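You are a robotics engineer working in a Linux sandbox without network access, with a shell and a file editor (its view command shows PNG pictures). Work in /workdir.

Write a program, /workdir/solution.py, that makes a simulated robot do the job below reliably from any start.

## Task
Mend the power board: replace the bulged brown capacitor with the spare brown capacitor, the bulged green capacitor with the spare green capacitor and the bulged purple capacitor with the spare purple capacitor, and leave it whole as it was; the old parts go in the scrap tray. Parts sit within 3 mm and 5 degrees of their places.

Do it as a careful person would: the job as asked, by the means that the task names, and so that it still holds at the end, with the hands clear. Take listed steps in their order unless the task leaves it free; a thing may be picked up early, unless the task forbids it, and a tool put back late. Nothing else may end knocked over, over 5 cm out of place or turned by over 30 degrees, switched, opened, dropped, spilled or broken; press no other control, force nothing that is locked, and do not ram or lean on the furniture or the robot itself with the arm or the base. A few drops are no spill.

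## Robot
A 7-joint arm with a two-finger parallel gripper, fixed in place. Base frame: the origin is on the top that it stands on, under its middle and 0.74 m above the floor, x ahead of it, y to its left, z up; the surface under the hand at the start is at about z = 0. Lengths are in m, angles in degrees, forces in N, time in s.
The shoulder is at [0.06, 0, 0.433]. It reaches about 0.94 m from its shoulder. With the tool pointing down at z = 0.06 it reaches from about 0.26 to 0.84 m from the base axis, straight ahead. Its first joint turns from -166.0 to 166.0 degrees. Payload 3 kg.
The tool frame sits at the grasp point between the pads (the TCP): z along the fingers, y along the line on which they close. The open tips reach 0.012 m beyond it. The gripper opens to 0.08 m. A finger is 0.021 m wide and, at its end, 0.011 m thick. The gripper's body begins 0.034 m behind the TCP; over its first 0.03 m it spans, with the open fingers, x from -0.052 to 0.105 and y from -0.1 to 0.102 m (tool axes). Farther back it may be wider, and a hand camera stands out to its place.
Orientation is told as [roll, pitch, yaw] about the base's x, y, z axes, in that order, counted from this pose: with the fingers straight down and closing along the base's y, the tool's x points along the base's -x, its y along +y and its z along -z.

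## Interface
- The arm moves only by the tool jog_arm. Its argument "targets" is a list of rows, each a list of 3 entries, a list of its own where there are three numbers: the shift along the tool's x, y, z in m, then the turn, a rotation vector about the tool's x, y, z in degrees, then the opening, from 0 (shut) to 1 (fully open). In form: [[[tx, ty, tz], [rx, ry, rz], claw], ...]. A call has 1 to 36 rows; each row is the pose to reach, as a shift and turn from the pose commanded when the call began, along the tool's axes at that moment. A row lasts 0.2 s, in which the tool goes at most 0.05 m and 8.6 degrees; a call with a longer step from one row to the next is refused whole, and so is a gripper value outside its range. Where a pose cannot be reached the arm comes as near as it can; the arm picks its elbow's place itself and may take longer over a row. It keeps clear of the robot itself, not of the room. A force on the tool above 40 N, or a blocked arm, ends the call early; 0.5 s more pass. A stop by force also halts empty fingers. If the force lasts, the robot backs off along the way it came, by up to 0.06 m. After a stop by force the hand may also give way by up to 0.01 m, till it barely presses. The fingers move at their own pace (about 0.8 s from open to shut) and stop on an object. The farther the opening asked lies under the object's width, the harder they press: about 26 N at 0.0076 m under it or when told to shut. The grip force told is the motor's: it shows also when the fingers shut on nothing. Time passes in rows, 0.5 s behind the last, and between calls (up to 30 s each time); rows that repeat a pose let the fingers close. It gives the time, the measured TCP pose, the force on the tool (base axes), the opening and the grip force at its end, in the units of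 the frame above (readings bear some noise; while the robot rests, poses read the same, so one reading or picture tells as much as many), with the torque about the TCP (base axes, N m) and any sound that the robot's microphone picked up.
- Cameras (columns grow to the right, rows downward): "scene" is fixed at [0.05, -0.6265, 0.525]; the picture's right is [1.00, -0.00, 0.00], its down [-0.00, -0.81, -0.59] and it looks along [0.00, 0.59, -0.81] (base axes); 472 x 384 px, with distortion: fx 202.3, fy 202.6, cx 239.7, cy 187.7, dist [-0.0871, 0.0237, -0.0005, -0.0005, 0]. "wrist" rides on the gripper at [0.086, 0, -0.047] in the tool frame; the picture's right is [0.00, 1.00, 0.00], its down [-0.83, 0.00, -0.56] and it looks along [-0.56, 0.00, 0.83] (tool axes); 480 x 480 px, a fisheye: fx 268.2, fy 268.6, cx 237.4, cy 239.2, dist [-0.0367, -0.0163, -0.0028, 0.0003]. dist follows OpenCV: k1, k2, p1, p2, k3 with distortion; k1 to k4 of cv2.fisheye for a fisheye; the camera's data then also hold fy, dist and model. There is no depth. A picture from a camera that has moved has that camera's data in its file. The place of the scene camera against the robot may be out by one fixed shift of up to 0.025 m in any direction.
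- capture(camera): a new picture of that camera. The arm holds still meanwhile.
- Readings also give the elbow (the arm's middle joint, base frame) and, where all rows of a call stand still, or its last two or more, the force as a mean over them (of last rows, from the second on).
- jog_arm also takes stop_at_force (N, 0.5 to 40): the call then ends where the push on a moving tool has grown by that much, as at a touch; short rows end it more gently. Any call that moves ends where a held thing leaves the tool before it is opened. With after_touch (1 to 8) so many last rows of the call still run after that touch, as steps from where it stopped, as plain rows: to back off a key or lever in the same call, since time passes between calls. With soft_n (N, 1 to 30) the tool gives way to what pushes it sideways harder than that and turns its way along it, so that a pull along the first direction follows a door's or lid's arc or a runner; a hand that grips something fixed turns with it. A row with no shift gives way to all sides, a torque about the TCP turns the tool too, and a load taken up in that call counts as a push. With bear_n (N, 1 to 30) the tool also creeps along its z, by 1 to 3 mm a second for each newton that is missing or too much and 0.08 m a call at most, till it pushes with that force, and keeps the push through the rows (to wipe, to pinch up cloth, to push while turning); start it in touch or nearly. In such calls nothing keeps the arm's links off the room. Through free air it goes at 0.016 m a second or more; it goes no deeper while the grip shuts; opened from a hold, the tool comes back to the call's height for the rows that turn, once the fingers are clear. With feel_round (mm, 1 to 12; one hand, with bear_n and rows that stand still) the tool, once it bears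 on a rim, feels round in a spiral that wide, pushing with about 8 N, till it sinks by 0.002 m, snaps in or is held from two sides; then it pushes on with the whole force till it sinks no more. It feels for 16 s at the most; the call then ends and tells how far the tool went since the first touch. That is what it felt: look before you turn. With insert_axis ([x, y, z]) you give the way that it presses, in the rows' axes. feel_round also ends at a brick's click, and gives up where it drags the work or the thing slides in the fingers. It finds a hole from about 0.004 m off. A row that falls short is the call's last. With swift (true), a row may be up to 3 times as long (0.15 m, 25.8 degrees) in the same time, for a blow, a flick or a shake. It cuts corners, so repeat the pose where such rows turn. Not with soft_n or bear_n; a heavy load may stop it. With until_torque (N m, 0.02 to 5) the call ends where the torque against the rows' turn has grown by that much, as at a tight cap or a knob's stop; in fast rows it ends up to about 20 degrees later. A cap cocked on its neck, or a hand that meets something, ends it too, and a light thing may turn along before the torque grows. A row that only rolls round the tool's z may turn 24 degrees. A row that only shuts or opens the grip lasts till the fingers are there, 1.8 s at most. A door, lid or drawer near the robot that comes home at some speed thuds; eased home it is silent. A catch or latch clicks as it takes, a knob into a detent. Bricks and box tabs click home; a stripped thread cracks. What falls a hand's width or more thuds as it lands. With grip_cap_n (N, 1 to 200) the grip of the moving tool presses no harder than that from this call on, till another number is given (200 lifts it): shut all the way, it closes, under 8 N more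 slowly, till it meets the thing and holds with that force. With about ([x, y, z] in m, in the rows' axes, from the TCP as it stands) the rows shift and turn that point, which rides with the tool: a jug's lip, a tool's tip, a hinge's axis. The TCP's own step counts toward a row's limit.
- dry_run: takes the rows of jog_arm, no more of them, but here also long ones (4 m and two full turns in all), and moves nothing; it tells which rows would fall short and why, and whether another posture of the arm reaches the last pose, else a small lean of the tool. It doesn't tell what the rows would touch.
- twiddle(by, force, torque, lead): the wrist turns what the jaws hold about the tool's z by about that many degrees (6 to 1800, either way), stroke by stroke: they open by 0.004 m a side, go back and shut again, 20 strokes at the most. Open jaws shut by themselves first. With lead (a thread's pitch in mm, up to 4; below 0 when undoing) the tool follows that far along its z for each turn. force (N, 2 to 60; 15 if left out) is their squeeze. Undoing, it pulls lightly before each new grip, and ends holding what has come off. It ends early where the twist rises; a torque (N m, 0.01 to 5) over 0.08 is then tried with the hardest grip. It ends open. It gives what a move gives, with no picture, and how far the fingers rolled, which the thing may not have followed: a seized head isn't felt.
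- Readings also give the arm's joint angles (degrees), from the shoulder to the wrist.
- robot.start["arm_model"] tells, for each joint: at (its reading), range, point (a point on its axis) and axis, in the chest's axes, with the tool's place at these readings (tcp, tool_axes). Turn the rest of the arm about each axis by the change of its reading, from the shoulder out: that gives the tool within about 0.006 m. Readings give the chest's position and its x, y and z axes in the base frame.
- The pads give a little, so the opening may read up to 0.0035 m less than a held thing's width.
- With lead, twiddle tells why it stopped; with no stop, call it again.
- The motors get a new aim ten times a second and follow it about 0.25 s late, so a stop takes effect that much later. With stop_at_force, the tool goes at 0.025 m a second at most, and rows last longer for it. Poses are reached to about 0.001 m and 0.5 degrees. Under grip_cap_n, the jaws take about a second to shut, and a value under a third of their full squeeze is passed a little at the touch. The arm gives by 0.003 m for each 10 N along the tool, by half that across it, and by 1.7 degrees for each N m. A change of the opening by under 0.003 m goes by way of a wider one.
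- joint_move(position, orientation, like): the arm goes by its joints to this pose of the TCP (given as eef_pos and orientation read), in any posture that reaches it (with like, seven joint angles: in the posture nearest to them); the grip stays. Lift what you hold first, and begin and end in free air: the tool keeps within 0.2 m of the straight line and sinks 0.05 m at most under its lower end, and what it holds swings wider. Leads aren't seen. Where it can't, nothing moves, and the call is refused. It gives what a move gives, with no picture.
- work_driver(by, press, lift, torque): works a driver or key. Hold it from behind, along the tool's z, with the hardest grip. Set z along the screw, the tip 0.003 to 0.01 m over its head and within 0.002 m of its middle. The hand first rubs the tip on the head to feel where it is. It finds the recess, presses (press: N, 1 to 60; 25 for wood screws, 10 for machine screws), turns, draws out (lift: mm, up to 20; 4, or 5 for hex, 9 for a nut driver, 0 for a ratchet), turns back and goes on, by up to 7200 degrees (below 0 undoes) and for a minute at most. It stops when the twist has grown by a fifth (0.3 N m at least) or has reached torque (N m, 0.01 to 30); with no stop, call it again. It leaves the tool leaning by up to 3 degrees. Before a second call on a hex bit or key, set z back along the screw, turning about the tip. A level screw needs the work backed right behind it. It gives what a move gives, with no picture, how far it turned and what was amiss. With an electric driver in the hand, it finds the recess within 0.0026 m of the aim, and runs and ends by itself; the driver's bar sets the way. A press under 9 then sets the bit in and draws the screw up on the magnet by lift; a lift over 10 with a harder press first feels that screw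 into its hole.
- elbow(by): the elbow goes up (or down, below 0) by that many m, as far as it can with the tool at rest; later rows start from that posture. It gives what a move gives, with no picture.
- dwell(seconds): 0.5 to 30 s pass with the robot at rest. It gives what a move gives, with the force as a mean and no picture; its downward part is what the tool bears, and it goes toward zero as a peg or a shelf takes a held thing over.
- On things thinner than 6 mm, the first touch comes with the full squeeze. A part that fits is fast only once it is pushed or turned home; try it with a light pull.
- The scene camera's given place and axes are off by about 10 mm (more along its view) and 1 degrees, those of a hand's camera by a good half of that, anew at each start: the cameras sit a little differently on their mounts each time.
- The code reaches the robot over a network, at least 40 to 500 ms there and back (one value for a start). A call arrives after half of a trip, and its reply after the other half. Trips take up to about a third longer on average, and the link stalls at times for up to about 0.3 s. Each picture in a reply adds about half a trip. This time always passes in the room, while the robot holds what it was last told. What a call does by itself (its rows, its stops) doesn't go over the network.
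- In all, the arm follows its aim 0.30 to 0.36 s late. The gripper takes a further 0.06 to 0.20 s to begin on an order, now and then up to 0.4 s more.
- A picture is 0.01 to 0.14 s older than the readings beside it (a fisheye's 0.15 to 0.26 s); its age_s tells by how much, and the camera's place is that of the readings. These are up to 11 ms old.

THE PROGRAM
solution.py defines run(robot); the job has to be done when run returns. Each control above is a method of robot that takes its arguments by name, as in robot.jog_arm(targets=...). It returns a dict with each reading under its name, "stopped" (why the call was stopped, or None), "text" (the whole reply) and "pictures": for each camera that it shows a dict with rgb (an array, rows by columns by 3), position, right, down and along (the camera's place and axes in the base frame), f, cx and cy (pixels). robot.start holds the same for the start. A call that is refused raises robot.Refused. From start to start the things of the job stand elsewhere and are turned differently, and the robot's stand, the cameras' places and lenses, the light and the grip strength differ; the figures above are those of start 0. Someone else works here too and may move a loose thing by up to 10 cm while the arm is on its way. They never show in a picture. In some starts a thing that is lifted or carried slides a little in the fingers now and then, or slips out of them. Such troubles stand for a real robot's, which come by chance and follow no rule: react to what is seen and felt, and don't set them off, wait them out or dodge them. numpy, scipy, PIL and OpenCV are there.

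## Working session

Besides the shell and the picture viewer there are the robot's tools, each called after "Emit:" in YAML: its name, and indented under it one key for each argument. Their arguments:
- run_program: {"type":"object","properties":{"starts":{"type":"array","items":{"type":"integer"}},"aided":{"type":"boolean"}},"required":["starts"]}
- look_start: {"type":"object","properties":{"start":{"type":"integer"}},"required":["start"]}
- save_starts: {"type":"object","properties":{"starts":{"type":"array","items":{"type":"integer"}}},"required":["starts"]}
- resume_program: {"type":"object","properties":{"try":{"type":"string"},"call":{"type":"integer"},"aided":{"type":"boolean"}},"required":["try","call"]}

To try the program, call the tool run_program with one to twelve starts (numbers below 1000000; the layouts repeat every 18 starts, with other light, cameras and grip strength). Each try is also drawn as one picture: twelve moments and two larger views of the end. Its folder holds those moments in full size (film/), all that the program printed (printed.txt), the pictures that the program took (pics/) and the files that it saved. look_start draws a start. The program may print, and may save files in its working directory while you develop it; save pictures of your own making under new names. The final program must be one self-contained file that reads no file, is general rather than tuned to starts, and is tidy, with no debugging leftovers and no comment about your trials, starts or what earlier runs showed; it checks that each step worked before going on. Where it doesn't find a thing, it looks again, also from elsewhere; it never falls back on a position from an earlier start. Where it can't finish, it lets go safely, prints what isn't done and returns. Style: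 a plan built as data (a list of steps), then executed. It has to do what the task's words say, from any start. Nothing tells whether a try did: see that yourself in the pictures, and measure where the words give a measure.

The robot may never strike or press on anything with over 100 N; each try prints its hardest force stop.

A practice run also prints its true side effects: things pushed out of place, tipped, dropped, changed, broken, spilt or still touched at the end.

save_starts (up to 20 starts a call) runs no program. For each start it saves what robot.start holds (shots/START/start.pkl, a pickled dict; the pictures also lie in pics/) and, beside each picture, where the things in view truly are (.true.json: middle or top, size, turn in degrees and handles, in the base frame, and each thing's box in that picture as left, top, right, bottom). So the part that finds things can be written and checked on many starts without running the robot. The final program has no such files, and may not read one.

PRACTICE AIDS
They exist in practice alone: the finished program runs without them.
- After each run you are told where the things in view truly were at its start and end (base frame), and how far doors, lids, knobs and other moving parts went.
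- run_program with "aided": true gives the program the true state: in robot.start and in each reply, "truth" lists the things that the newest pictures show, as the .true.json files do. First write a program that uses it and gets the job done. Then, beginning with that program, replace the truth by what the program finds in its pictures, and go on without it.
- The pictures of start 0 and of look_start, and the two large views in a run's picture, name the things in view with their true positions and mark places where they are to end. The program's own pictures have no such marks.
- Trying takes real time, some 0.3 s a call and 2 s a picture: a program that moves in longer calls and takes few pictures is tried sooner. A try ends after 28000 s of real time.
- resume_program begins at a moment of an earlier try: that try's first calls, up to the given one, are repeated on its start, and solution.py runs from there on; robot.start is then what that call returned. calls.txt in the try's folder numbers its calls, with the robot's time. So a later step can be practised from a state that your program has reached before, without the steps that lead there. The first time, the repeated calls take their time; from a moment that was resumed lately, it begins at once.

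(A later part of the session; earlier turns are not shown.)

View /workdir/v/b.png

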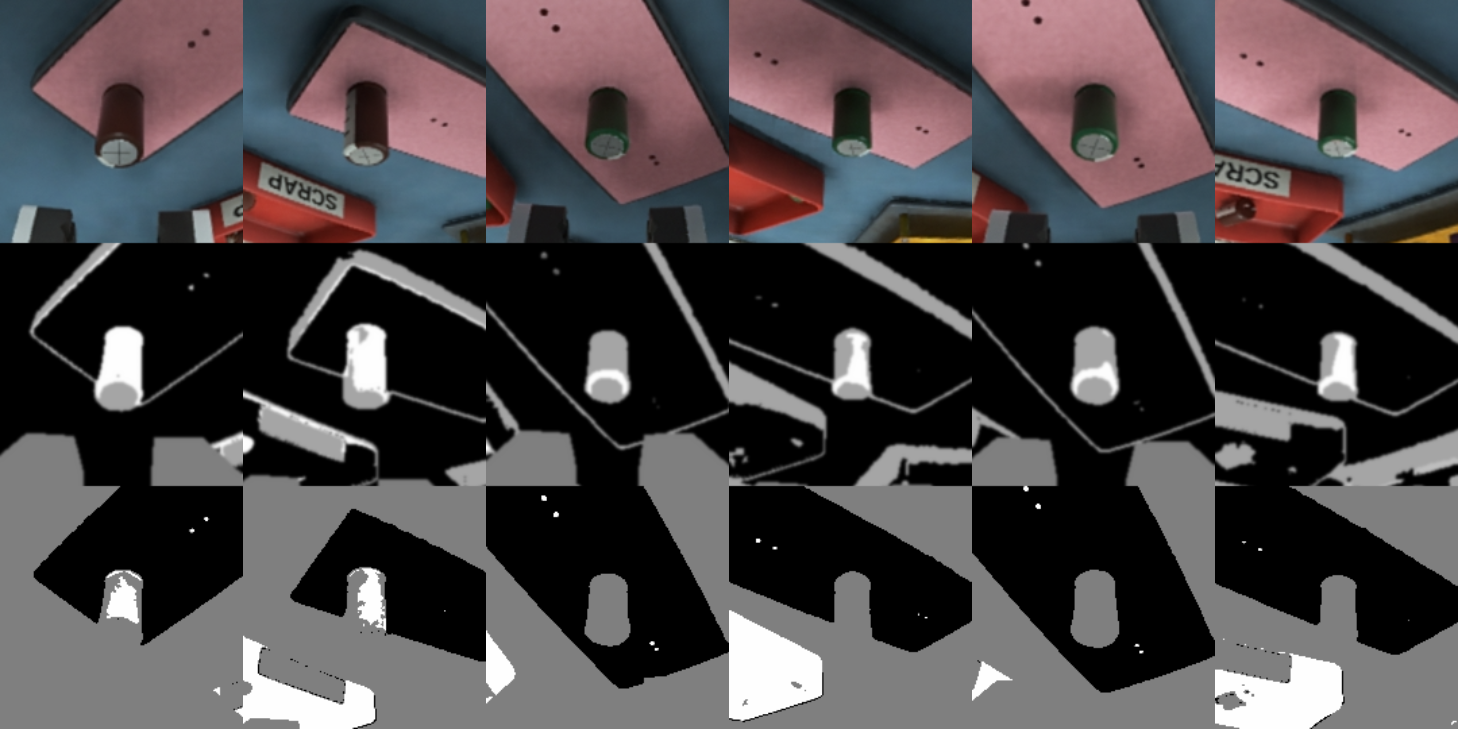

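```bash
cd /workdir/dev; wc -l s?_*.py; cat s8_eyes.py
```

```text
  125 s1_base.py
  279 s2_motion.py
  136 s3_picture.py
  149 s4_find.py
  217 s5_caps.py
  141 s6_hand.py
  111 s7_bench.py
  194 s8_eyes.py
  623 s9_job.py
 1975 total
# --------------------------------------------------------------------------- looking

ALL_ROUND = np.arange(0, 360, 45)
OLD, SPARE = "bulged", "spare"


class Eyes:
    """Takes the pictures and keeps the bench up to date with them."""

    def __init__(self, robot, arm, bench):
        self.robot, self.arm, self.bench = robot, arm, bench
        self.camera = Camera(robot.start["pictures"]["wrist"], arm.pose)
        self.overview = []

    def picture(self):
        self.arm.rest()
        rgb = self.robot.capture(camera="wrist")["pictures"]["wrist"]["rgb"]
        return Picture(rgb, self.camera, self.arm.pose, self.arm.opening)

    def blindness(self, target, pose):
        """The penalty for a tool pose from which the camera would not see the target."""
        return 5.0 * self.bench.hides(target, pose[0] + pose[1] @ self.camera.offset)

    def look(self, target, distance, tilt, headings=ALL_ROUND):
        """A list with a picture of the target from one of the headings; empty if the arm gets to none."""
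        sight = self.camera.offset + self.camera.axes[:, 2] * distance
        poses = [(target - axes @ sight, axes) for axes in (hand_axes(heading, tilt) for heading in headings)]
        try:
            self.arm.reach([(self.blindness(target, pose), [pose]) for pose in poses])
        except NoWay:
            return []
        return [self.picture()]

    def survey(self, shift=0.0):
        """Three pictures from high above the working part of the table."""
        targets = [self.bench.from_edge(along + shift, 0.2 - shift / 2) for along in (0.48, 0.3, 0.68)]
        self.overview = [picture for target in targets
                         for picture in self.look(target, 0.45, 28, heading_of(target) + np.arange(90, 271, 45))]
        return self.overview

    # ---- the large things

    def find_large_things(self, pictures):
        bench = self.bench
        bench.table = find_table(pictures) or bench.table
        bench.table = fit_rim(pictures, MAT, bench.table, sides=((1, -1),), count=120)[0]
        bench.leaflet = find_leaflet(pictures, bench.table) or bench.leaflet
        for slab in (BOARD, FOAM, TRAY):
            block = find_slab(pictures, slab)
            if block:
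                bench.slabs[slab] = block
        return bench.leaflet is not None and len(bench.slabs) == 3

    def board_views(self, wishes=((0.25, 34, 180), (0.2, 15, 270), (0.19, 20, 90), (0.2, 0, 0), (0.17, 10, 200))):
        board = self.bench.slabs[BOARD]
        return [picture for distance, tilt, heading in wishes
                for picture in self.look(board.world(np.zeros(3)), distance, tilt,
                                         board.heading + heading + np.array([0, -20, 20]))]

    def orient_board(self, pictures):
        """Tell the board's two ends apart by where its capacitors stand."""
        def standing(board):
            return sum(top_tint(pictures, kind, board.world(np.array([*socket, kind.length])))[1] > -0.42
                       for kind in KINDS for socket in kind.sockets)

        board = self.bench.slabs[BOARD]
        self.bench.slabs[BOARD] = max(board, replace(board, heading=board.heading + 180), key=standing)

    def track(self, slab, picture):
        """Follow a slab that should be about where it was; tell whether it is."""
        block = self.bench.slabs[slab]
        if slab is TRAY:
            floor = replace(block, half=np.array(TRAY.half) - 0.008, top=TRAY_FLOOR)
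            return picture.sample(picture.mask("mat"), rim_of(floor)[0]).mean() < 0.1
        fitted, agree = fit_rim([picture], slab, block)
        if agree.reshape(2, 2).sum(1).min() >= 7:
            block = fitted
        points, outward = rim_of(block)
        astray = (picture.sample(picture.mask(slab.shade), points + 0.007 * outward)
                  + picture.sample(picture.mask("mat"), points - 0.005 * outward))
        there = agree.sum() >= 15 and astray.sum() < 14
        if there:
            self.bench.slabs[slab] = block
        return there

    def track_edge(self, point):
        """Correct the table's front edge by what the camera shows of it near a point; return the shift."""
        picture, table, outward = self.picture(), self.bench.table, -level(self.bench.inward)
        points = point + np.outer(np.linspace(-0.08, 0.08, 30), level(table.heading))
        pixels, _, found = rim_hits(picture, MAT, points, np.tile(outward, (30, 1)), 50)
        shifts = (picture.on_plane(pixels[found], 0.0) - points[found]) @ outward
        if len(shifts) < 8 or (np.abs(shifts - np.median(shifts)) < 0.003).sum() < 8:
            raise Setback("the table's edge does not show")
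        shift = outward * np.median(shifts)
        self.bench.table = replace(table, centre=table.centre[:2] + shift[:2])
        return shift

    def find_again(self, slab):
        """Look for a slab that is no longer where it was."""
        last = self.bench.slabs[slab]
        for shift in (None, 0.0, 0.08):
            pictures = self.look(last.world(np.zeros(3)), 0.32, 28) if shift is None else self.survey(shift)
            block = find_slab(pictures, slab)
            if block:
                self.bench.slabs[slab] = replace(block, heading=last.heading + wrap(block.heading - last.heading, 180))
                if slab is BOARD:
                    self.orient_board(pictures)
                return
        raise Setback(f"the {slab.shade} is not to be seen")

    # ---- loose capacitors

    def could_be(self, name, can, in_tray):
        """Whether a body lies within reach and is none of the other capacitors."""
        bench = self.bench
        known = [other.centre for key, other in bench.loose.items() if key != name]
        known += [bench.socket(kind, index) for kind in KINDS for index in (0, 1) if (kind, index) not in bench.emptied]
        return (bench.within_reach(can.centre) and (in_tray or bench.slabs[TRAY].distance_in_plan(can.centre) > 0)
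                and all(apart(can.centre, place) > 1.3 * can.kind.radius for place in known))

    def well_seen(self, can, quality):
        """Whether a fit is good enough.  One that stands at an open socket shows little of its own colour."""
        at_socket = any(apart(can.centre, self.bench.socket(*socket)) < 0.004 for socket in self.bench.emptied)
        return quality > (0.02 if at_socket and can.standing else 0.3)

    def inspect(self, name, point, in_tray=False):
        """Look closely, from above and from aside, for a capacitor near a point; None if it isn't there."""
        bench, kind = self.bench, name[1]
        floor = bench.floor_under(point)
        pictures = self.look(at_height(point, floor), 0.18, 34) or self.look(at_height(point, floor), 0.22, 15)
        nearby = leads(pictures, kind, lambda points: bench.within_reach(points) & (apart(points, point) < 0.13), floor)
        nearby = [lead for lead in nearby if self.could_be(name, Can(kind, lead, UP), in_tray)][:4]
        if not nearby:
            return None
        pictures += self.look(nearby[0], 0.15, 5, heading_of(self.arm.axes[:, 0]) + np.array([90, -90, 45, -45, 0]))
        for lead in nearby:
            showing = [picture for picture in pictures if picture.shows(lead)] or pictures[:1]
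            heights = {bench.floor_under(lead + level(heading) * 0.015) for heading in ALL_ROUND}
            can, quality = fit_can(showing, ways_to_rest(kind, pictures[0], lead, heights))
            if self.well_seen(can, quality) and self.could_be(name, can, in_tray):
                return right_way_round(showing, can)
        return None

    def places_to_search(self, kind, near):
        """Where to look for a loose capacitor: first where it was, then wherever fresh overviews show something."""
        bench = self.bench
        yield from [near] if near is not None else leads(self.overview, kind, bench.on_open_table)[:2]
        for shift in (0.0, 0.08):
            yield from leads(self.survey(shift), kind, bench.on_open_table)[:3]
            yield from (bench.slabs[slab].world(np.zeros(3)) for slab in (BOARD, TRAY))

    def find_loose(self, name, near=None):
        self.bench.loose.pop(name, None)
        for count, point in enumerate(self.places_to_search(name[1], near)):
            can = self.inspect(name, point, in_tray=name[0] == OLD or count > 3)
            if can:
                self.bench.loose[name] = can
                return can
        raise Lost(f"the {name[0]} {name[1].colour} capacitor is not to be seen")

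    def from_aside(self, can, heading):
        """A list with a picture of a capacitor's side, from as low as the arm gets."""
        headings = heading + np.array([0, -25, 25])
        return self.look(can.centre, 0.15, -20, headings) or self.look(can.centre, 0.14, -3, headings)

    def find_stripe(self, name):
        """Look at a loose capacitor from its sides for the stripe that marks its negative leg."""
        can = self.bench.loose[name]
        headings = heading_of(side_of(can.axis)) + np.array([0, 120, 240] if can.standing else [0, 180])
        pictures = [picture for heading in headings for picture in self.from_aside(can, heading)]
        seen = pictures and self.confirm(name, pictures)
        if seen:
            seen.stripe = stripe_of(pictures, seen)
        return seen

    def stripe_points(self, can, heading):
        """Whether the stripe of a standing capacitor is towards this heading rather than away from it."""
        pictures = []
        for side in (heading, heading + 180):
            pictures += self.from_aside(can, side)
            if pictures and stripe_of(pictures, can) @ level(heading) > 0.7:
                return True
        return not pictures or stripe_of(pictures, can) @ level(heading) > 0

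    def confirm(self, name, pictures=None):
        """A loose capacitor as the pictures, or else a new one, show it; None if it is no longer where it was."""
        can = self.bench.loose[name]
        seen, quality = fit_can(pictures or [self.picture()], [can])
        if not self.well_seen(seen, quality) or apart(seen.centre, can.centre) > 0.008 or seen.axis @ can.axis < 0.94:
            return None
        self.bench.loose[name] = seen
        return seen
```

```bash
cd /workdir/dev; cat s5_caps.py
```

```text
# --------------------------------------------------------------------------- finding capacitors

@dataclass(frozen=True)
class Kind:
    """A type of capacitor, and the two sockets that the board has for it (board frame)."""
    colour: str
    radius: float
    length: float
    pitch: float
    sockets: tuple


BROWN = Kind("brown", 0.009, 0.032, 0.0075, ((-0.030, -0.036), (-0.036, 0.009)))
GREEN = Kind("green", 0.008, 0.025, 0.0075, ((0.046, 0.002), (0.082, 0.002)))
PURPLE = Kind("purple", 0.0065, 0.021, 0.005, ((0.080, -0.036), (0.045, -0.036)))
KINDS = (BROWN, GREEN, PURPLE)
LEG = 0.006
BULGE = 0.0035
LID = 0.8
FOOT_ROUNDING = 0.0007


def unit(vectors):
    return vectors / (np.linalg.norm(vectors, axis=-1, keepdims=True) + 1e-12)


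def circle(bearings):
    return np.stack([np.cos(np.radians(bearings)), np.sin(np.radians(bearings)), 0.0 * bearings], -1)


def side_of(axis):
    """A level direction at right angles to the axis."""
    return unit(np.cross(axis, [1e-6, 0.0, 1.0]))


@dataclass
class Can:
    """A loose capacitor: its body's middle, the direction from legs to top and, if known, that of its stripe."""
    kind: Kind
    centre: np.ndarray
    axis: np.ndarray
    stripe: np.ndarray = None

    @property
    def top(self):
        return self.centre + self.axis * self.kind.length / 2

    @property
    def standing(self):
        return abs(self.axis[2]) > 0.85

    def block(self):
        radius, half = self.kind.radius, self.kind.length / 2
        if self.standing:
            return Block(self.centre, 0.0, (radius, radius), self.centre[2] + half, rounding=radius)
        return Block(self.centre - self.axis * LEG / 2, heading_of(self.axis), (half + LEG / 2, radius),
                     self.centre[2] + radius + abs(self.axis[2]) * half)

    def outline(self, camera):
        """A mesh of points that fills the body's outline as seen from a camera's place."""
        sight = self.centre - camera
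        across = unit(np.cross(self.axis, sight))
        deep = np.cross(self.axis, across) * np.sign(self.axis @ sight + 1e-9)
        angles = np.linspace(0, np.pi, 13)[:, None, None]
        ends = self.axis * self.kind.length / 2 + np.sin(angles) * deep * self.kind.radius
        return self.centre + np.cos(angles) * across * self.kind.radius + ends * np.linspace(-1, 1, 31)[:, None]

    def lid(self):
        """A mesh of points that fills the metal top."""
        across = side_of(self.axis)
        angles = np.linspace(0, np.pi, 9)[:, None, None]
        deep = np.sin(angles) * np.cross(self.axis, across) * np.linspace(-1, 1, 9)[:, None]
        return self.top + (np.cos(angles) * across + deep) * self.kind.radius * LID


def mesh_sum(picture, image, mesh):
    """The sum of an image over the pixels that a mesh of points covers."""
    pixels = picture.pixels(mesh)
    one, other = pixels[1:, 1:] - pixels[:-1, :-1], pixels[1:, :-1] - pixels[:-1, 1:]
    areas = np.abs(one[..., 0] * other[..., 1] - one[..., 1] * other[..., 0]) / 2
    return (picture.read(image, (pixels[1:, 1:] + pixels[:-1, :-1]) / 2) * areas).sum()


def closed(image):
    """The image with all dips narrower than a capacitor filled in."""
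    return cv2.morphologyEx(image.astype(np.float32), cv2.MORPH_CLOSE, np.ones((51, 51)))


def ground_and_sleeve(picture, kind):
    """The pixels of what capacitors lie on, and those that may be a sleeve of this kind.

    A sleeve mirrors the tray, the foam and the board, but is far duller than they are beside it."""
    def vivid(image, share):
        return image > share * closed(image)

    redness, yellowness = (picture.smooth[..., 0] - picture.smooth[..., other] for other in (1, 2))
    reddish, red = picture.mask("tray"), picture.tint[..., 0]
    in_tray = closed(cv2.erode(reddish.astype(np.uint8), np.ones((7, 7)))) > 0
    tray = np.where(in_tray, vivid(redness, 0.42) & vivid(red, 0.62), reddish) & vivid(picture.light, 0.45)
    tray |= reddish & (red > 1.0)
    board = picture.mask("board") & vivid(yellowness, 0.55)
    foam, sleeve = picture.mask("foam") & ~in_tray, picture.mask(kind.colour)
    if kind is BROWN:
        sleeve = (sleeve | reddish) & (picture.tint.sum(-1) > 0) & ~tray
    return picture.mask("mat") | foam | board | (tray & ~sleeve), sleeve & ~foam


@lru_cache(maxsize=4)
def evidence_for(picture, kind):
    """How well each pixel suits a body of this kind (-1 to 1), and how much better it suits its metal top."""
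    (ground, sleeve), grey = ground_and_sleeve(picture, kind), picture.mask("metal")
    body = np.select([sleeve, ground, picture.mask("board"), picture.clear], [1.0, -1.0, 0.5, 0.3])
    return [cv2.GaussianBlur(image.astype(np.float32), (0, 0), 1.0) for image in (body, 0.7 * grey - 1.0 * sleeve)]


def blobs(mask, width=4):
    """The pixel positions of each patch in a mask, lines thinner than `width` left out."""
    thick = cv2.morphologyEx(mask.astype(np.uint8), cv2.MORPH_OPEN, np.ones((width, width)))
    count, labels = cv2.connectedComponents(thick)
    pixels = np.argwhere(labels)
    return [pixels[labels[labels > 0] == label, ::-1] for label in range(1, count)]


def leads(pictures, kind, allowed, height=0.0):
    """Allowed places where something small lies on a surface of this height, the likeliest for the kind first."""
    found = []
    for picture in pictures:
        ground, sleeve = ground_and_sleeve(picture, kind)
        odd = picture.clear & ~ground
        odd[odd] = allowed(picture.on_plane(picture.grid[odd], height))
        sleeve &= odd
        for pixels in blobs(odd) + blobs(odd, 12) + blobs(sleeve):
            point = picture.on_plane(pixels.mean(0), height + kind.radius)
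            scale = picture.camera.focal[0] / np.linalg.norm(point - picture.position)
            spread = np.sqrt(np.linalg.eigvalsh(np.cov(pixels.T))) / scale
            if spread[0] > 0.0016 and spread[1] < 0.025:
                share = sleeve[pixels[:, 1], pixels[:, 0]].sum() / (2 * kind.radius * kind.length * scale ** 2)
                found.append((0.1 + min(share, 1.0) * min(0.012 / spread[1], 1.0) ** 2, point))
    found.sort(key=lambda lead: -lead[0] - sum(merit for merit, point in found if apart(point, lead[1]) < 0.02))
    points = [point for _, point in found]
    return [point for k, point in enumerate(points) if all(apart(point, earlier) > 0.015 for earlier in points[:k])]


def fit_can(pictures, guesses):
    """The body that covers its colours in the pictures best, and how well it does (1 at the most)."""
    evidence = [evidence_for(picture, guesses[0].kind) for picture in pictures]

    def score(can):
        return sum(mesh_sum(picture, body, can.outline(picture.position))
                   + (mesh_sum(picture, lid, can.lid()) if can.standing else 0.0)
                   for picture, (body, lid) in zip(pictures, evidence))

    def polished(can):
        def moved(change):
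            shift = np.append(change[:2], change[3] * (len(pictures) > 1)) / 1000
            return replace(can, centre=can.centre + shift, axis=turn("z", 5 * change[2]) @ can.axis)

        result = minimize(lambda change: change[3] ** 2 - score(moved(change)), np.zeros(4), method="Nelder-Mead",
                          options=dict(initial_simplex=3 * np.eye(5, 4), xatol=0.1, fatol=0.5))
        return moved(result.x)

    ranked = sorted(guesses, key=score, reverse=True)
    lying, standing = ([can for can in ranked if can.standing == flag] for flag in (False, True))
    can = max(map(polished, lying[:2] + standing[:2]), key=score)
    area, sleeve = np.array([[mesh_sum(picture, image, can.outline(picture.position)) + 1e-3
                              for image in (np.ones(body.shape), body > 0.6)]
                             for picture, (body, _) in zip(pictures, evidence)]).T
    return can, min(score(can) / area.sum(), (4 if can.standing else 2.5) * (sleeve / (area + 1)).max())


def ways_to_rest(kind, picture, point, heights):
    """Bodies lying or standing on surfaces of these heights that would show where the point does."""
    pixel = picture.pixels(point)
    ways = [(kind.radius, level(heading)) for heading in range(0, 180, 20)] + [(kind.length / 2, UP)]
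    return [Can(kind, picture.on_plane(pixel, height + rise), axis) for height in heights for rise, axis in ways]


def directions_round(axis, step):
    """Unit vectors all round an axis, so many degrees apart."""
    side = side_of(axis)
    return circle(np.arange(0, 360, step)) @ np.array([side, np.cross(axis, side), axis])


def leg_evidence(pictures, can, directions):
    """For each direction from leg to leg, how clearly a pair of thin, bright legs shows beyond the body's foot."""
    pairs = directions * can.kind.pitch / 2
    reach = can.kind.length / 2 + np.linspace(0.0025, LEG - 0.0005, 4)[:, None]
    points = can.centre - can.axis * reach + np.stack([pairs, -pairs], 1)[:, :, None]
    total = 0.0
    for picture in pictures:
        red = np.log(picture.rgb[..., 0] + 15)
        ridges = cv2.dilate(cv2.morphologyEx(red, cv2.MORPH_TOPHAT, np.ones((7, 7))), np.ones((3, 3)))
        total += np.sqrt(picture.sample(ridges, points).mean(2).prod(1))
    return total


def right_way_round(pictures, can):
    """The same body with its axis towards its top."""
    ways = [can] if can.standing else [can, replace(can, axis=-can.axis)]
    return max(ways, key=lambda way: leg_evidence(pictures, way, directions_round(way.axis, 15)).max())


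def stripe_of(pictures, can):
    """The direction from a capacitor's axis to its grey stripe; if none shows, towards a leg on the unseen side."""
    normals, heights = directions_round(can.axis, 5), np.linspace(-0.2, 0.4, 13) * can.kind.length
    points = can.centre + normals[:, None] * can.kind.radius + np.outer(heights, can.axis)
    chroma = np.median([np.linalg.norm(picture.sample(picture.tint, points), axis=-1) for picture in pictures], axis=2)
    facing = np.array([(unit(picture.position - points.mean(1)) * normals).sum(1) for picture in pictures])
    weights = np.maximum(facing - 0.35, 0) * [picture.shows(points).mean(1) for picture in pictures]
    sleeve = np.percentile(chroma[weights > 0], 75) if weights.any() else 1.0
    greyness = (weights * np.clip((0.42 - chroma / sleeve) / 0.15, -1, 1)).sum(0)
    nearness = normals @ normals.T
    scores = ((nearness > 0.85) + 0.03 * nearness) @ greyness
    if not can.standing:
        legs = leg_evidence(pictures, can, normals)
        scores += 3 * legs / (legs.max() + 0.05)
    return unit(np.exp(1.5 * (scores - scores.max())) @ normals)
```

```bash
cd /workdir/dev; cat s9_job.py | head -330
```

```text
# --------------------------------------------------------------------------- the work

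GRIP_DEPTH = 0.003
PICK_HEIGHT = FINGER_TIP + 0.0025
LEVEL_FINGER_HEIGHT = 0.0113
EDGE_MARGIN = 0.012
HOVER = 0.045
LEVER_TILTS = (33, 30, 27)
FOAM_HOLES = (0.0, -0.04, 0.04)
TRIALS = {  # after a miss: the shift along the tool's x and y (mm) and the twist with which to try again
    BOARD: ((0, 0, 0), (0, 0, 0), (0, 0, 4), (0, 0, -4)),
    FOAM: ((0, 0, 0), (-1.2, 0, 0), (1.2, 0, 0), (0, 0, 0), (-0.7, 1.1, 0), (-0.7, -1.1, 0), (0.7, 1.1, 0),
           (0.7, -1.1, 0), (-2.4, 0, 0), (2.4, 0, 0), (0, 0, 0)),
}


def lifted(pose, rise):
    return pose[0] + rise * UP, pose[1]


def down_to(pose, rise=HOVER):
    """The way straight down to a pose."""
    return [lifted(pose, rise), pose]


def openings_for(kind):
    """Openings with which to come down over a capacitor, the roomiest first."""
    return [2 * (kind.radius + clearance) for clearance in (0.004, 0.0025, 0.0015)]


class Job:
    """The steps of the plan.  Each does what is still missing, so it may be repeated after a setback."""

    def __init__(self, robot):
        self.robot, self.bench = robot, Bench()
        self.arm = Arm(robot, self.bench)
        self.eyes = Eyes(robot, self.arm, self.bench)
        self.socket = {}     # for each kind, the socket to be mended
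        self.held = None     # the name (role, kind) of what is in the fingers
        self.grip = None     # how it stands there, if it is held by its top
        self.across = None   # how it lies there (tool frame), if it is held by its side
        self.missing = {}    # where capacitors that have to be found again were last
        self.caution = 0     # grows with repeated setbacks: more room is asked for, and other grasps are tried
        self.dead_ends = []  # grips with which the arm did not get to the socket
        self.scrapped, self.seated = set(), set()

    # ---- getting to know the table

    def look_over_table(self):
        arm, bench = self.arm, self.bench
        arm.jaws = FULL_OPENING
        arm.jog(at_height(arm.position, max(arm.position[2], bench.ceiling + 0.08)))
        if bench.table is None:
            scene = self.robot.capture(camera="scene")["pictures"]["scene"]
            bench.table = find_table([Picture(scene["rgb"], Camera(scene))]) or find_table([self.eyes.picture()])
            if bench.table is None:
                raise Setback("the table's edge is not to be seen")
            arm.jog(at_height(bench.from_edge(0.52, 0.18), arm.position[2]))
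        pictures = []
        for shift in (0.0, 0.08, -0.08):
            pictures += self.eyes.survey(shift)
            if pictures and self.eyes.find_large_things(pictures):
                bench.ceiling = None
                return
        raise Setback("the board, the trays and the leaflet are not all to be seen")

    def calibrate_camera(self):
        """Find how the camera sits on the hand from the board's rim, seen from several sides."""
        bench, camera = self.bench, self.eyes.camera
        mount, pictures = (camera.offset, camera.axes), self.eyes.board_views()
        if len(pictures) < 3:
            raise Setback("the board cannot be seen from enough sides")
        board, agree = fit_rim(pictures, BOARD, bench.slabs[BOARD], (36, 24, 14, 7, 3, 3), calibrate=True)
        if agree.sum(1).min() < 60:
            camera.offset, camera.axes = mount
            self.eyes.find_again(BOARD)
            raise Setback("the views of the board do not agree")
        self.eyes.find_large_things(self.eyes.overview)
        bench.slabs[BOARD] = board
        self.eyes.orient_board(pictures)
        for kind in KINDS:
            rust = [top_tint(pictures, kind, bench.socket(kind, index) + kind.length * UP)[0] for index in (0, 1)]
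            if not abs(rust[0] - rust[1]) > 0.12:
                raise Setback(f"it is not clear which {kind.colour} capacitor is bulged")
            self.socket[kind] = int(np.argmax(rust))

    def find_spare(self, kind):
        self.locate((SPARE, kind))

    def locate(self, name):
        return self.bench.loose.get(name) or self.eyes.find_loose(name, self.missing.get(name))

    def mislay(self, name, point, what):
        self.bench.loose.pop(name, None)
        self.missing[name] = point
        return Setback(f"the {name[0]} {name[1].colour} capacitor {what}")

    def require_in_place(self, slab, picture):
        if not self.eyes.track(slab, picture):
            self.arm.jog(self.arm.position + 0.03 * UP)
            self.eyes.find_again(slab)
            raise Setback(f"the {slab.shade} has moved")

    # ---- holding

    def fingers_full(self, kind):
        return self.arm.jaws == 0 and abs(self.arm.opening - 2 * kind.radius + 0.001) < 0.003

    def close_on(self, name):
        self.arm.set_jaws(0.0)
        if not self.fingers_full(name[1]):
            self.arm.rest()
        if not self.fingers_full(name[1]):
            self.arm.set_jaws(max(self.arm.opening, 2 * name[1].radius) + 0.005)
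            return False
        self.held = name
        self.bench.loose.pop(name, None)
        self.arm.load = spheres([0.0], [0.0], [0.006], name[1].radius)
        return True

    def grasp_at(self, pose, name):
        """Come down to the pose and close the fingers; tell whether they hold the capacitor."""
        self.lower(pose)
        return self.arm.position[2] < pose[0][2] + 0.003 and self.close_on(name)

    def hold_upright(self, grip):
        self.grip, kind = grip, grip.kind
        depths = np.linspace(kind.radius, kind.length + LEG - kind.radius, 3)[:, None]
        self.arm.load = np.column_stack([grip.points(-depths * UP), np.full(3, kind.radius)])

    def forget_load(self):
        self.held = self.grip = self.across = None
        self.arm.load = NO_LOAD

    def let_go(self, clearance):
        self.arm.set_jaws(2 * self.held[1].radius + 2 * clearance)
        self.forget_load()

    def lower(self, pose, force=4.0, step=0.005):
        """Move gently to a pose; tell whether nothing was in the way."""
        return self.arm.jog(*pose, step=step, stop_at_force=force)

    def lift(self, rise=HOVER, step=0.015):
        self.arm.jog(*lifted(self.arm.aim, rise), step=step)

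    def recover(self):
        """After a setback: take note of a lost load, and get the hand up out of what stands about."""
        if self.held and not len(self.arm.load):
            print(self.mislay(self.held, self.arm.position, "has slipped out of the fingers"))
            self.forget_load()
        self.arm.rest()
        if self.arm.position[2] < 0.1:
            self.arm.jog(at_height(self.arm.position, min(self.arm.position[2] + HOVER, 0.1)), step=0.01)

    # ---- picking up

    def side_grasps(self, can):
        """Tool poses, with penalties, that take a lying capacitor from above."""
        height = max(self.bench.floor_under(can.centre) + PICK_HEIGHT, can.centre[2] + 0.005)
        for heading in heading_of(can.axis) + np.array([0, 180]):
            for lean in (0, -7, 7, -14, 14):
                for along in (0.0, -0.004, 0.004, -0.008, 0.008):
                    position = at_height(can.centre + can.axis * along, height + 0.0002 * abs(lean))
                    yield abs(lean) / 4 + abs(along) * 150, (position, hand_axes(heading) @ turn("x", lean))

    def top_grasps(self, can):
        """Tool poses, with penalties, that take a standing capacitor so that it can go into its socket."""
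        foot, stripe = can.top - can.kind.length * UP, 0 if can.stripe is None else heading_of(can.stripe)
        for roll in range(0, 360, 15):
            grip = Grip(can.kind, np.array([0.0, 0.0, -GRIP_DEPTH]), roll=roll)
            penalty = 0.0 if can.stripe is None else self.socket_cost(grip)
            if np.isfinite(penalty):
                yield penalty, grip.tool_pose(foot, stripe)

    def lever_grasps(self, can, along):
        """For a wedged capacitor: penalties, grasps that close along the rim, and the poses that lever it out."""
        foot = at_height(can.centre, FOAM.top)
        for heading in heading_of(along) + np.array([90, 270, 80, 100, 260, 280]):
            pose = can.top - GRIP_DEPTH * UP, hand_axes(heading)
            grip = Grip(can.kind, -GRIP_DEPTH * UP, roll=0 if can.stripe is None else heading_of(can.stripe @ pose[1]))
            penalty = abs(wrap(heading - heading_of(along) - 90, 180)) / 10 + min(self.socket_cost(grip), 3.0)
            for towards in (pose[1][:, 1], -pose[1][:, 1]):
                if self.bench.slabs[FOAM].distance_in_plan(foot + towards * 0.024) < 0.011:
                    for tilt in LEVER_TILTS:
                        pivot, tilting = foot + towards * can.kind.radius, turn_by(np.cross(UP, towards) * tilt)
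                        levered = pivot + tilting @ (pose[0] - pivot), tilting @ pose[1]
                        yield penalty + max(LEVER_TILTS) - tilt + self.arm.random.uniform(0, 1), pose, levered

    def drags(self, name):
        """Penalties and first and last poses with which the shut fingers roll and slide a capacitor into the open."""
        bench, can = self.bench, self.bench.loose[name]
        side, outline, floor = side_of(can.axis), rim_of(can.block())[0], bench.floor_under(can.centre)
        least = min(bench.room_in_plan(outline, floor, name), 0.002) - 0.0005
        for slide, roll in lattice([0, -0.02, 0.02, -0.05, 0.05], np.linspace(-0.012, 0.012, 7)).reshape(-1, 2):
            shift = can.axis * slide + side * roll
            before, after = (bench.room_in_plan(place, floor, name, True) for place in (can.centre, can.centre + shift))
            swept = outline + shift * np.linspace(0.25, 1, 4)[:, None, None]
            if (after > before + 0.002 and bench.floor_under(can.centre + shift) == floor
                    and bench.room_in_plan(swept, floor, name) > least):
                for along, offset in lattice([-0.006, 0.0, 0.006], np.linspace(-0.006, 0.006, 5)).reshape(-1, 2):
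                    first = can.centre + can.axis * along + side * offset + (can.kind.radius + FINGER_TIP) * UP
                    for axes in map(hand_axes, range(0, 360, 15) if abs(offset + roll) < 0.0105 else ()):
                        penalty = max(0.03 - after, 0) * 1000 + abs(slide) * 50 + self.arm.random.uniform(0, 1)
                        yield penalty, (first, axes), (first + shift + side * roll, axes)

    def hover_over(self, grasps, openings, target, ignoring):
        """Of (penalty, pose, further poses), take the best that leaves room and go above it; return its poses."""
        grasps = sorted(((penalty + self.arm.random.uniform(0, 2 * self.caution), poses) for penalty, *poses in grasps),
                        key=lambda grasp: grasp[0])
        for opening in openings:
            rooms = (min(self.bench.finger_room(pose, opening, ignoring) for pose in poses[:1 if opening else 2])
                     for _, poses in grasps)
            ways = list(islice(((penalty + max(0.006 - room, 0) * 500, down_to(poses[0]) + poses[1:])
                                for (penalty, poses), room in zip(grasps, rooms) if room > 0.001), 100))
            ways = sorted(((penalty + self.eyes.blindness(target, way[0]), way) for penalty, way in ways),
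                          key=lambda way: way[0])
            for first in range(0, len(ways), 12):
                self.arm.set_jaws(opening)
                try:
                    return ways[first + self.arm.reach(ways[first:first + 12])][1][1:]
                except NoWay:
                    continue
        raise NoWay("the hand has no room at the capacitor")

    def make_room(self, name):
        """Drag a lying capacitor away from what keeps the fingers from grasping it; return it as it then lies."""
        arm, opening = self.arm, openings_for(name[1])[1] + 0.005 * self.caution
        for _ in range(5):
            can = self.locate(name)
            roomy = (pose for _, pose in self.side_grasps(can) if self.bench.finger_room(pose, opening, name) > 0.001)
            if can.standing or any(arm.options(down_to(pose), opening) for pose in roomy):
                break
            try:
                first, last = self.hover_over(self.drags(name), [0.0], can.centre, name)
            except NoWay:
                break
            self.require_still_there(name)
            arm.jog(*lifted(first, 0.02))
            self.lower(lifted(first, -0.004), force=2.0, step=0.003)
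            if abs(arm.position[2] - first[0][2]) < 0.003:
                arm.jog(arm.aim[0] + last[0] - first[0], step=0.002, bear_n=3, stop_at_force=10.0)
            self.lift()
            self.mislay(name, can.centre + last[0] - first[0], "has been dragged")
        return self.locate(name)

    def require_still_there(self, name):
        place, can = self.bench.loose[name].centre, self.eyes.confirm(name)
        if not can:
            raise self.mislay(name, place, "is no longer where it was")
        return can

    def see_stripe(self, name):
        place, can = self.bench.loose[name].centre, self.eyes.find_stripe(name)
        if not can:
            raise self.mislay(name, place, "does not show from its sides")
        return can

    def pick_up(self, name):
        arm, can = self.arm, self.make_room(name)
        if can.standing and can.stripe is None and name[0] == SPARE:
            can = self.see_stripe(name)
        rim = self.bench.rim_under(can)
        grasps = (self.lever_grasps(can, rim) if rim is not None
                  else self.top_grasps(can) if can.standing else self.side_grasps(can))
        try:
            poses = self.hover_over(grasps, openings_for(can.kind), can.centre, name)
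        except NoWay:
            raise self.mislay(name, can.centre, "cannot be got at") from None
        seen = self.require_still_there(name)
        twist = turn("z", wrap(heading_of(seen.axis) - heading_of(can.axis)))
        pose, *levered = [(seen.centre + twist @ (position - can.centre), twist @ axes) for position, axes in poses]
        arm.jog(*lifted(pose, HOVER - 0.015))
        if not self.grasp_at(pose, name):
            raise self.mislay(name, can.centre, "could not be grasped")
        inside = (seen.centre - arm.position) @ arm.axes * [1, 0, 1]
        if seen.standing:
            roll = 0.0 if seen.stripe is None else heading_of(seen.stripe @ arm.axes)
            self.hold_upright(Grip(can.kind, inside - can.kind.length / 2 * UP, roll=roll))
        else:
            self.across = Can(can.kind, inside, seen.axis @ arm.axes)
        if levered:
            self.lever_out(*levered)
        else:
            self.lift(step=0.008)

    def lever_out(self, tilted):
        """Tilt the held capacitor till its legs are free, and see that the foam has stayed behind."""
        arm, name, upright = self.arm, self.held, self.arm.aim
        arm.jog(*tilted, step=0.0015)
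        self.lift(0.022, step=0.002)
        if not self.eyes.track(FOAM, self.eyes.picture()):
            arm.jog(*tilted, step=0.003)
            arm.jog(*upright, step=0.002)
            self.let_go(0.004)
            self.lift()
            self.eyes.find_again(FOAM)
            raise self.mislay(name, upright[0], "does not come out of the foam")
        arm.jog(*lifted(upright, HOVER), step=0.008)

    # ---- the old capacitor

    def take_out_old(self, kind):
        arm, bench, name, socket = self.arm, self.bench, (OLD, kind), (kind, self.socket[kind])
        if self.held == name or kind in self.scrapped:
            return
        if socket in bench.emptied:
            if bench.slabs[TRAY].distance_in_plan(self.locate(name).centre) < -0.008:
                self.scrapped.add(kind)
            else:
                self.pick_up(name)
            return
        top = bench.socket(*socket) + (kind.length - GRIP_DEPTH - 0.002) * UP
        grasps = [(0.0, (top, hand_axes(bench.slabs[BOARD].heading + heading))) for heading in range(0, 360, 15)]
        axes = self.hover_over(grasps, openings_for(kind), top + 0.01 * UP, socket)[0][1]
        self.require_in_place(BOARD, self.eyes.picture())
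        pose = at_height(bench.socket(*socket), top[2]), axes
        arm.jog(*lifted(pose, 0.03))
        if self.grasp_at(pose, name):
            self.hold_upright(Grip(kind, (top[2] - BOARD.top - kind.length) * UP))
            arm.jog(*lifted(pose, 0.015), step=0.003)
            bench.emptied.add(socket)
        arm.jog(*lifted(pose, HOVER + 0.005), step=0.015)
        if self.holes_at(BOARD, kind.sockets[socket[1]], kind, self.eyes.picture()) is None:
            raise Setback(f"the socket of the bulged {kind.colour} capacitor does not look empty")
        bench.emptied.add(socket)
        if not self.held:
            raise self.mislay(name, top, "has fallen out of its socket")

    def holes_at(self, slab, place, kind, picture):
        """The middle of the open pair of holes at a place of a slab; None if they don't show."""
```

```bash
cd /workdir/dev; cat s9_job.py | tail -n +331
```

```text
        self.eyes.track(slab, picture)
        block = self.bench.slabs[slab]
        middle, darkness = find_holes(picture, block.world(np.array([*place, 0.0])), block.heading, kind.pitch)
        return middle if darkness > (0.35 if slab is BOARD else 0.15) else None

    def scrap_old(self, kind):
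        if kind in self.scrapped:
            return
        arm, bench, name = self.arm, self.bench, (OLD, kind)

        def spot():
            tray = bench.slabs[TRAY]
            places = tray.world(lattice(np.linspace(-0.035, 0.035, 5), [-0.012, 0.0, 0.012], [0.0]).reshape(-1, 3))
            room = np.min([-tray.distance_in_plan(places) - 0.012]
                          + [can.block().distance_in_plan(places) for can in bench.loose.values()], axis=0)
            return at_height(places[room.argmax()], TRAY_FLOOR + 0.001 + below)

        below = kind.length + LEG - GRIP_DEPTH - 0.002 if self.grip else PICK_HEIGHT
        arm.reach([(0.0, down_to((spot(), hand_axes(heading)), 0.06)) for heading in ALL_ROUND])
        self.require_in_place(TRAY, self.eyes.picture())
        pose = spot(), arm.axes
        arm.jog(*lifted(pose, 0.035))
        self.lower(lifted(pose, -0.002), force=3.0)
        self.let_go(0.006)
        self.lift(0.07)
        self.missing[name] = pose[0]
        if bench.slabs[TRAY].distance_in_plan(self.locate(name).centre) > -0.005:
            raise Setback(f"the bulged {kind.colour} capacitor is not in the scrap tray")
        self.scrapped.add(kind)

    # ---- the spare capacitor

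    def take_spare(self, kind):
        if self.held is None and kind not in self.seated:
            self.pick_up((SPARE, kind))

    def level_grasp(self, top, heading):
        """The level tool pose that takes a capacitor, lying at the table's edge, by its top."""
        return at_height(top + level(heading) * GRIP_DEPTH, LEVEL_FINGER_HEIGHT + 0.001), hand_axes(heading, 90)

    def edge_places(self, kind):
        """Free places, with penalties, for the top of a capacitor at the front edge where the level hand reaches."""
        bench, places = self.bench, []
        for along in np.arange(0.2, 0.66, 0.03):
            top = bench.from_edge(along, EDGE_MARGIN)
            needed = Block(top + level(bench.inward) * 0.02, bench.inward, (0.025, kind.radius + 0.025), 0.005)
            room = min(block.distance(rim_of(needed)[0]).min() for block in bench.things())
            options = room > 0.004 and self.arm.options(down_to(self.level_grasp(top, bench.inward)), 0.03, 0.002)
            if options:
                places.append((options[0][0] + max(0.04 - room, 0) * 60, top))
        return sorted(places, key=lambda place: place[0])[:4]

    def lay_at_edge(self):
        """Lay the capacitor that is held by its side at the front edge, with its top outward."""
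        arm, bench, name, across = self.arm, self.bench, self.held, self.across
        kind, outward = across.kind, -level(bench.inward)
        axes = hand_axes(bench.inward + 180 * (across.axis[0] > 0))

        def pose(top):
            centre = at_height(top - outward * kind.length / 2, kind.radius)
            return centre - axes @ across.centre, axes

        places = self.edge_places(kind)
        top = places[arm.reach([(penalty, down_to(pose(top))) for penalty, top in places])][1]
        top = top + self.eyes.track_edge(top + outward * EDGE_MARGIN)
        arm.jog(*lifted(pose(top), 0.02))
        self.lower(lifted(pose(top), -0.0005), force=3.0, step=0.004)
        self.let_go(0.004)
        self.lift()
        bench.loose[name] = Can(kind, at_height(top - outward * kind.length / 2, kind.radius), outward)

    def take_by_top(self, name):
        """Grasp the capacitor at the edge with the hand level, so that it points along the fingers."""
        arm, bench, kind = self.arm, self.bench, name[1]

        def pose(can):
            return self.level_grasp(can.top, bench.inward + np.clip(wrap(heading_of(-can.axis) - bench.inward), -5, 5))

        can = self.see_stripe(name)
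        arm.set_jaws(2 * kind.radius + 0.012)
        arm.reach([(0.0, down_to(pose(can), 0.035))], margin=0.002)
        goal = pose(self.require_still_there(name))
        arm.jog(*lifted(goal, 0.02))
        touched = not self.lower(lifted(goal, -0.005), force=3.0, step=0.003) and arm.stopped
        arm.rest()
        table = arm.position[2] - LEVEL_FINGER_HEIGHT if touched else 0.0
        if table > 0.004:
            raise self.mislay(name, can.centre, "is in the way of the fingers")
        arm.jog(goal[0] + table * UP, goal[1])
        if not self.close_on(name):
            raise self.mislay(name, can.centre, "could not be grasped by its top")
        top = (at_height(goal[0] - goal[1][:, 2] * GRIP_DEPTH, table + kind.radius) - arm.position) @ arm.axes
        self.hold_upright(Grip(kind, top * [1, 0, 1], roll=heading_of(can.stripe @ arm.axes)))
        self.lift(0.04)

    def stand_spare_up(self, kind):
        """Get the spare into the fingers by its top, and see how it sits there."""
        if kind in self.seated or (self.grip and self.grip.measured):
            return
        if self.across:
            self.lay_at_edge()
            self.take_by_top((SPARE, kind))
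        self.measure_grip([self.eyes.picture()])

    def measure_grip(self, pictures):
        grip, contrast = locate_grip(pictures, self.grip)
        grip, match = find_roll(pictures, grip)
        if contrast < 0.2 or match < 0.3:
            self.put_down()
            raise Setback(f"the sound top of the spare {grip.kind.colour} capacitor does not show in the fingers")
        self.hold_upright(replace(grip, measured=True))

    def socket_cost(self, grip):
        """How awkward it is to seat a capacitor with this grip; infinite if it can't be done."""
        bench, socket = self.bench, (grip.kind, self.socket[grip.kind])
        pose = grip.tool_pose(bench.socket(*socket), bench.slabs[BOARD].heading + 180)
        opening = 2 * grip.kind.radius + 0.004
        room = bench.finger_room(pose, opening, socket)
        tried = any(other.kind == grip.kind and abs(wrap(other.roll - grip.roll)) < 10 for other in self.dead_ends)
        options = room > 0.001 and abs(grip.lean) < 20 and not tried and self.arm.options(down_to(pose), opening)
        return options[0][0] + max(0.005 - room, 0) * 500 if options and self.arm.can_hold(pose) else np.inf

    def turn_spare_for_socket(self, kind):
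        """If the hand has no room at the socket with this grip, stand the spare in the foam and grasp it anew."""
        if kind in self.seated or np.isfinite(self.socket_cost(self.grip)):
            return
        self.stand_in_foam()
        self.pick_up((SPARE, kind))
        self.measure_grip([self.eyes.picture()])

    def stand_in_foam(self):
        bench, name, kind = self.bench, self.held, self.held[1]
        pictures = self.eyes.look(bench.slabs[FOAM].world(np.zeros(3)), 0.2, 15)
        if not pictures:
            raise Setback("the foam cannot be seen")
        self.require_in_place(FOAM, pictures[0])
        foam = bench.slabs[FOAM]

        def fits(x):
            darkness = {pitch: find_holes(pictures[0], foam.world(np.array([x, 0, 0])), foam.heading, pitch)[1]
                        for pitch in {other.pitch for other in KINDS}}
            return darkness[kind.pitch] > 1.12 * max(value for pitch, value in darkness.items() if pitch != kind.pitch)

        foot, stripe = self.plug(FOAM, [(x, 0.0) for x in FOAM_HOLES if fits(x)], (0, 180))
        self.let_go(0.004)
        self.lift()
        bench.loose[name] = Can(kind, foot + kind.length / 2 * UP, UP, level(stripe))

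    def plug(self, slab, places, stripes):
        """Push the legs into one of a slab's pairs of holes; return where, and the stripe's heading."""
        arm, bench, kind = self.arm, self.bench, self.grip.kind
        block = bench.slabs[slab]
        choices = [(place, stripe) for place in places for stripe in stripes]
        poses = [self.grip.tool_pose(block.world(np.array([*place, 0.0])), block.heading + stripe)
                 for place, stripe in choices]
        crowding = [max(0.006 - bench.finger_room(pose, arm.opening + 0.008, None), 0) * 500 for pose in poses]
        place, stripe = choices[arm.reach([(penalty, down_to(pose)) for penalty, pose in zip(crowding, poses)])]
        pictures = [self.eyes.picture()]
        self.require_in_place(slab, pictures[0])
        self.measure_grip(pictures)
        foot = bench.slabs[slab].world(np.array([*place, 0.0]))
        for *shift, twist in TRIALS[slab]:
            self.lower(self.grip.tool_pose(foot + 0.022 * UP, bench.slabs[slab].heading + stripe), force=6.0)
            pictures.append(self.eyes.picture())
            self.measure_grip(pictures)
            foot = self.holes_at(slab, place, kind, pictures[-1])
            if foot is None:
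                raise Setback(f"the holes for the {kind.colour} capacitor do not show")
            heading = bench.slabs[slab].heading + stripe
            if self.push_in(self.grip.tool_pose(foot + arm.axes[:, :2] @ shift / 1000, heading + twist), slab):
                return foot, heading
            pictures.clear()
            self.lift(0.012, step=0.004)
        self.lift()
        self.put_down()
        raise Setback(f"the legs of the spare {kind.colour} capacitor do not go in")

    def push_in(self, pose, slab):
        """Bring the tool down to the pose; tell whether the legs went in, which in the board ends with a snap."""
        arm = self.arm
        self.lower(lifted(pose, LEG + 0.003))
        self.lower(lifted(pose, -0.002), force=3.0, step=0.003)
        if slab is FOAM:
            return arm.position[2] < pose[0][2] + 0.002
        if "snap" not in arm.heard:
            arm.bear_down(10, feel_round=3)
        return "snap" in arm.heard

    def seat_spare(self, kind):
        if kind in self.seated:
            return
        bench, name, socket = self.bench, self.held, (kind, self.socket[kind])
        try:
            self.plug(BOARD, [kind.sockets[socket[1]]], (180,))
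        except NoWay:
            self.dead_ends += [self.grip] * (self.grip is not None)
            raise
        self.let_go(0.0025)
        self.lift(step=0.008)
        if not self.sits_well(kind, self.eyes.picture()):
            raise self.mislay(name, bench.socket(*socket), "does not sit in its socket")
        can, minus = Can(kind, bench.socket(*socket) + kind.length / 2 * UP, UP), bench.slabs[BOARD].heading + 180
        bench.loose[name] = replace(can, stripe=-level(minus))
        if not self.eyes.stripe_points(can, minus):
            raise Setback(f"the spare {kind.colour} capacitor sits the wrong way round")
        del bench.loose[name]
        bench.emptied.discard(socket)
        self.seated.add(kind)

    def sits_well(self, kind, picture):
        self.eyes.track(BOARD, picture)
        top = self.bench.socket(kind, self.socket[kind]) + kind.length * UP
        offset, contrast = lid_at(picture, kind, top)
        return offset < 0.0025 and contrast > 0.3 and top_tint([picture], kind, top)[0] < 0.12

    # ---- ending

    def put_down(self):
        """Lay what is in the fingers on the table by the front edge."""
        if self.held is None:
            return
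        if self.across:
            return self.lay_at_edge()
        arm, name = self.arm, self.held
        ways = [(penalty, down_to(self.level_grasp(top, self.bench.inward)))
                for penalty, top in self.edge_places(name[1])]
        pose = ways[arm.reach(ways, margin=0.002)][1][-1]
        self.lower(lifted(pose, -0.002), force=3.0)
        self.let_go(0.005)
        self.lift()
        self.missing[name] = pose[0] + pose[1][:, 2] * 0.015

    def check_board(self):
        pictures = self.eyes.board_views(((0.22, 34, 270), (0.22, 25, 90), (0.25, 34, 180)))
        if not pictures:
            raise Setback("the board cannot be seen")
        self.require_in_place(BOARD, pictures[-1])
        for kind in KINDS:
            if not any(self.sits_well(kind, picture) for picture in pictures):
                raise Setback(f"the new {kind.colour} capacitor does not look seated")

    def withdraw(self):
        self.arm.jog(at_height(self.arm.position, max(self.arm.position[2], 0.15)))


# --------------------------------------------------------------------------- the plan

TRIES = 8


def stages_for(kind):
    return [
        (f"put the bulged {kind.colour} capacitor in the scrap tray", [Job.take_out_old, Job.scrap_old], (kind,)),
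        (f"seat the spare {kind.colour} capacitor",
         [Job.take_spare, Job.stand_spare_up, Job.turn_spare_for_socket, Job.seat_spare], (kind,)),
    ]


PLAN = [  # what a stage is for, its steps and their arguments; after a setback a stage begins again
    ("find the board, the trays and the leaflet", [Job.look_over_table], ()),
    ("measure the board and find the bulged capacitors", [Job.calibrate_camera], ()),
    *((f"find the spare {kind.colour} capacitor", [Job.find_spare], (kind,)) for kind in KINDS),
    *(stage for kind in KINDS for stage in stages_for(kind)),
    ("check the mended board", [Job.check_board, Job.withdraw], ()),
]


def carry_out(job, steps, arguments):
    """Do a stage's steps, again after each setback; tell whether they came off."""
    for setbacks in range(TRIES):
        job.caution = int(np.clip(setbacks - 1, 0, 3))
        try:
            if setbacks:
                job.recover()
            for step in steps:
                step(job, *arguments)
            return True
        except Lost as setback:
            print(setback)
            return False
        except (Setback, job.robot.Refused) as setback:
            print(setback)
    return False


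def run(robot):
    job = Job(robot)
    for index, (purpose, steps, arguments) in enumerate(PLAN):
        if not carry_out(job, steps, arguments):
            carry_out(job, [Job.recover, Job.put_down, Job.withdraw], ())
            print("Not done:", "; ".join(stage[0] for stage in PLAN[index:]))
            return
        print("Done:", purpose)
```

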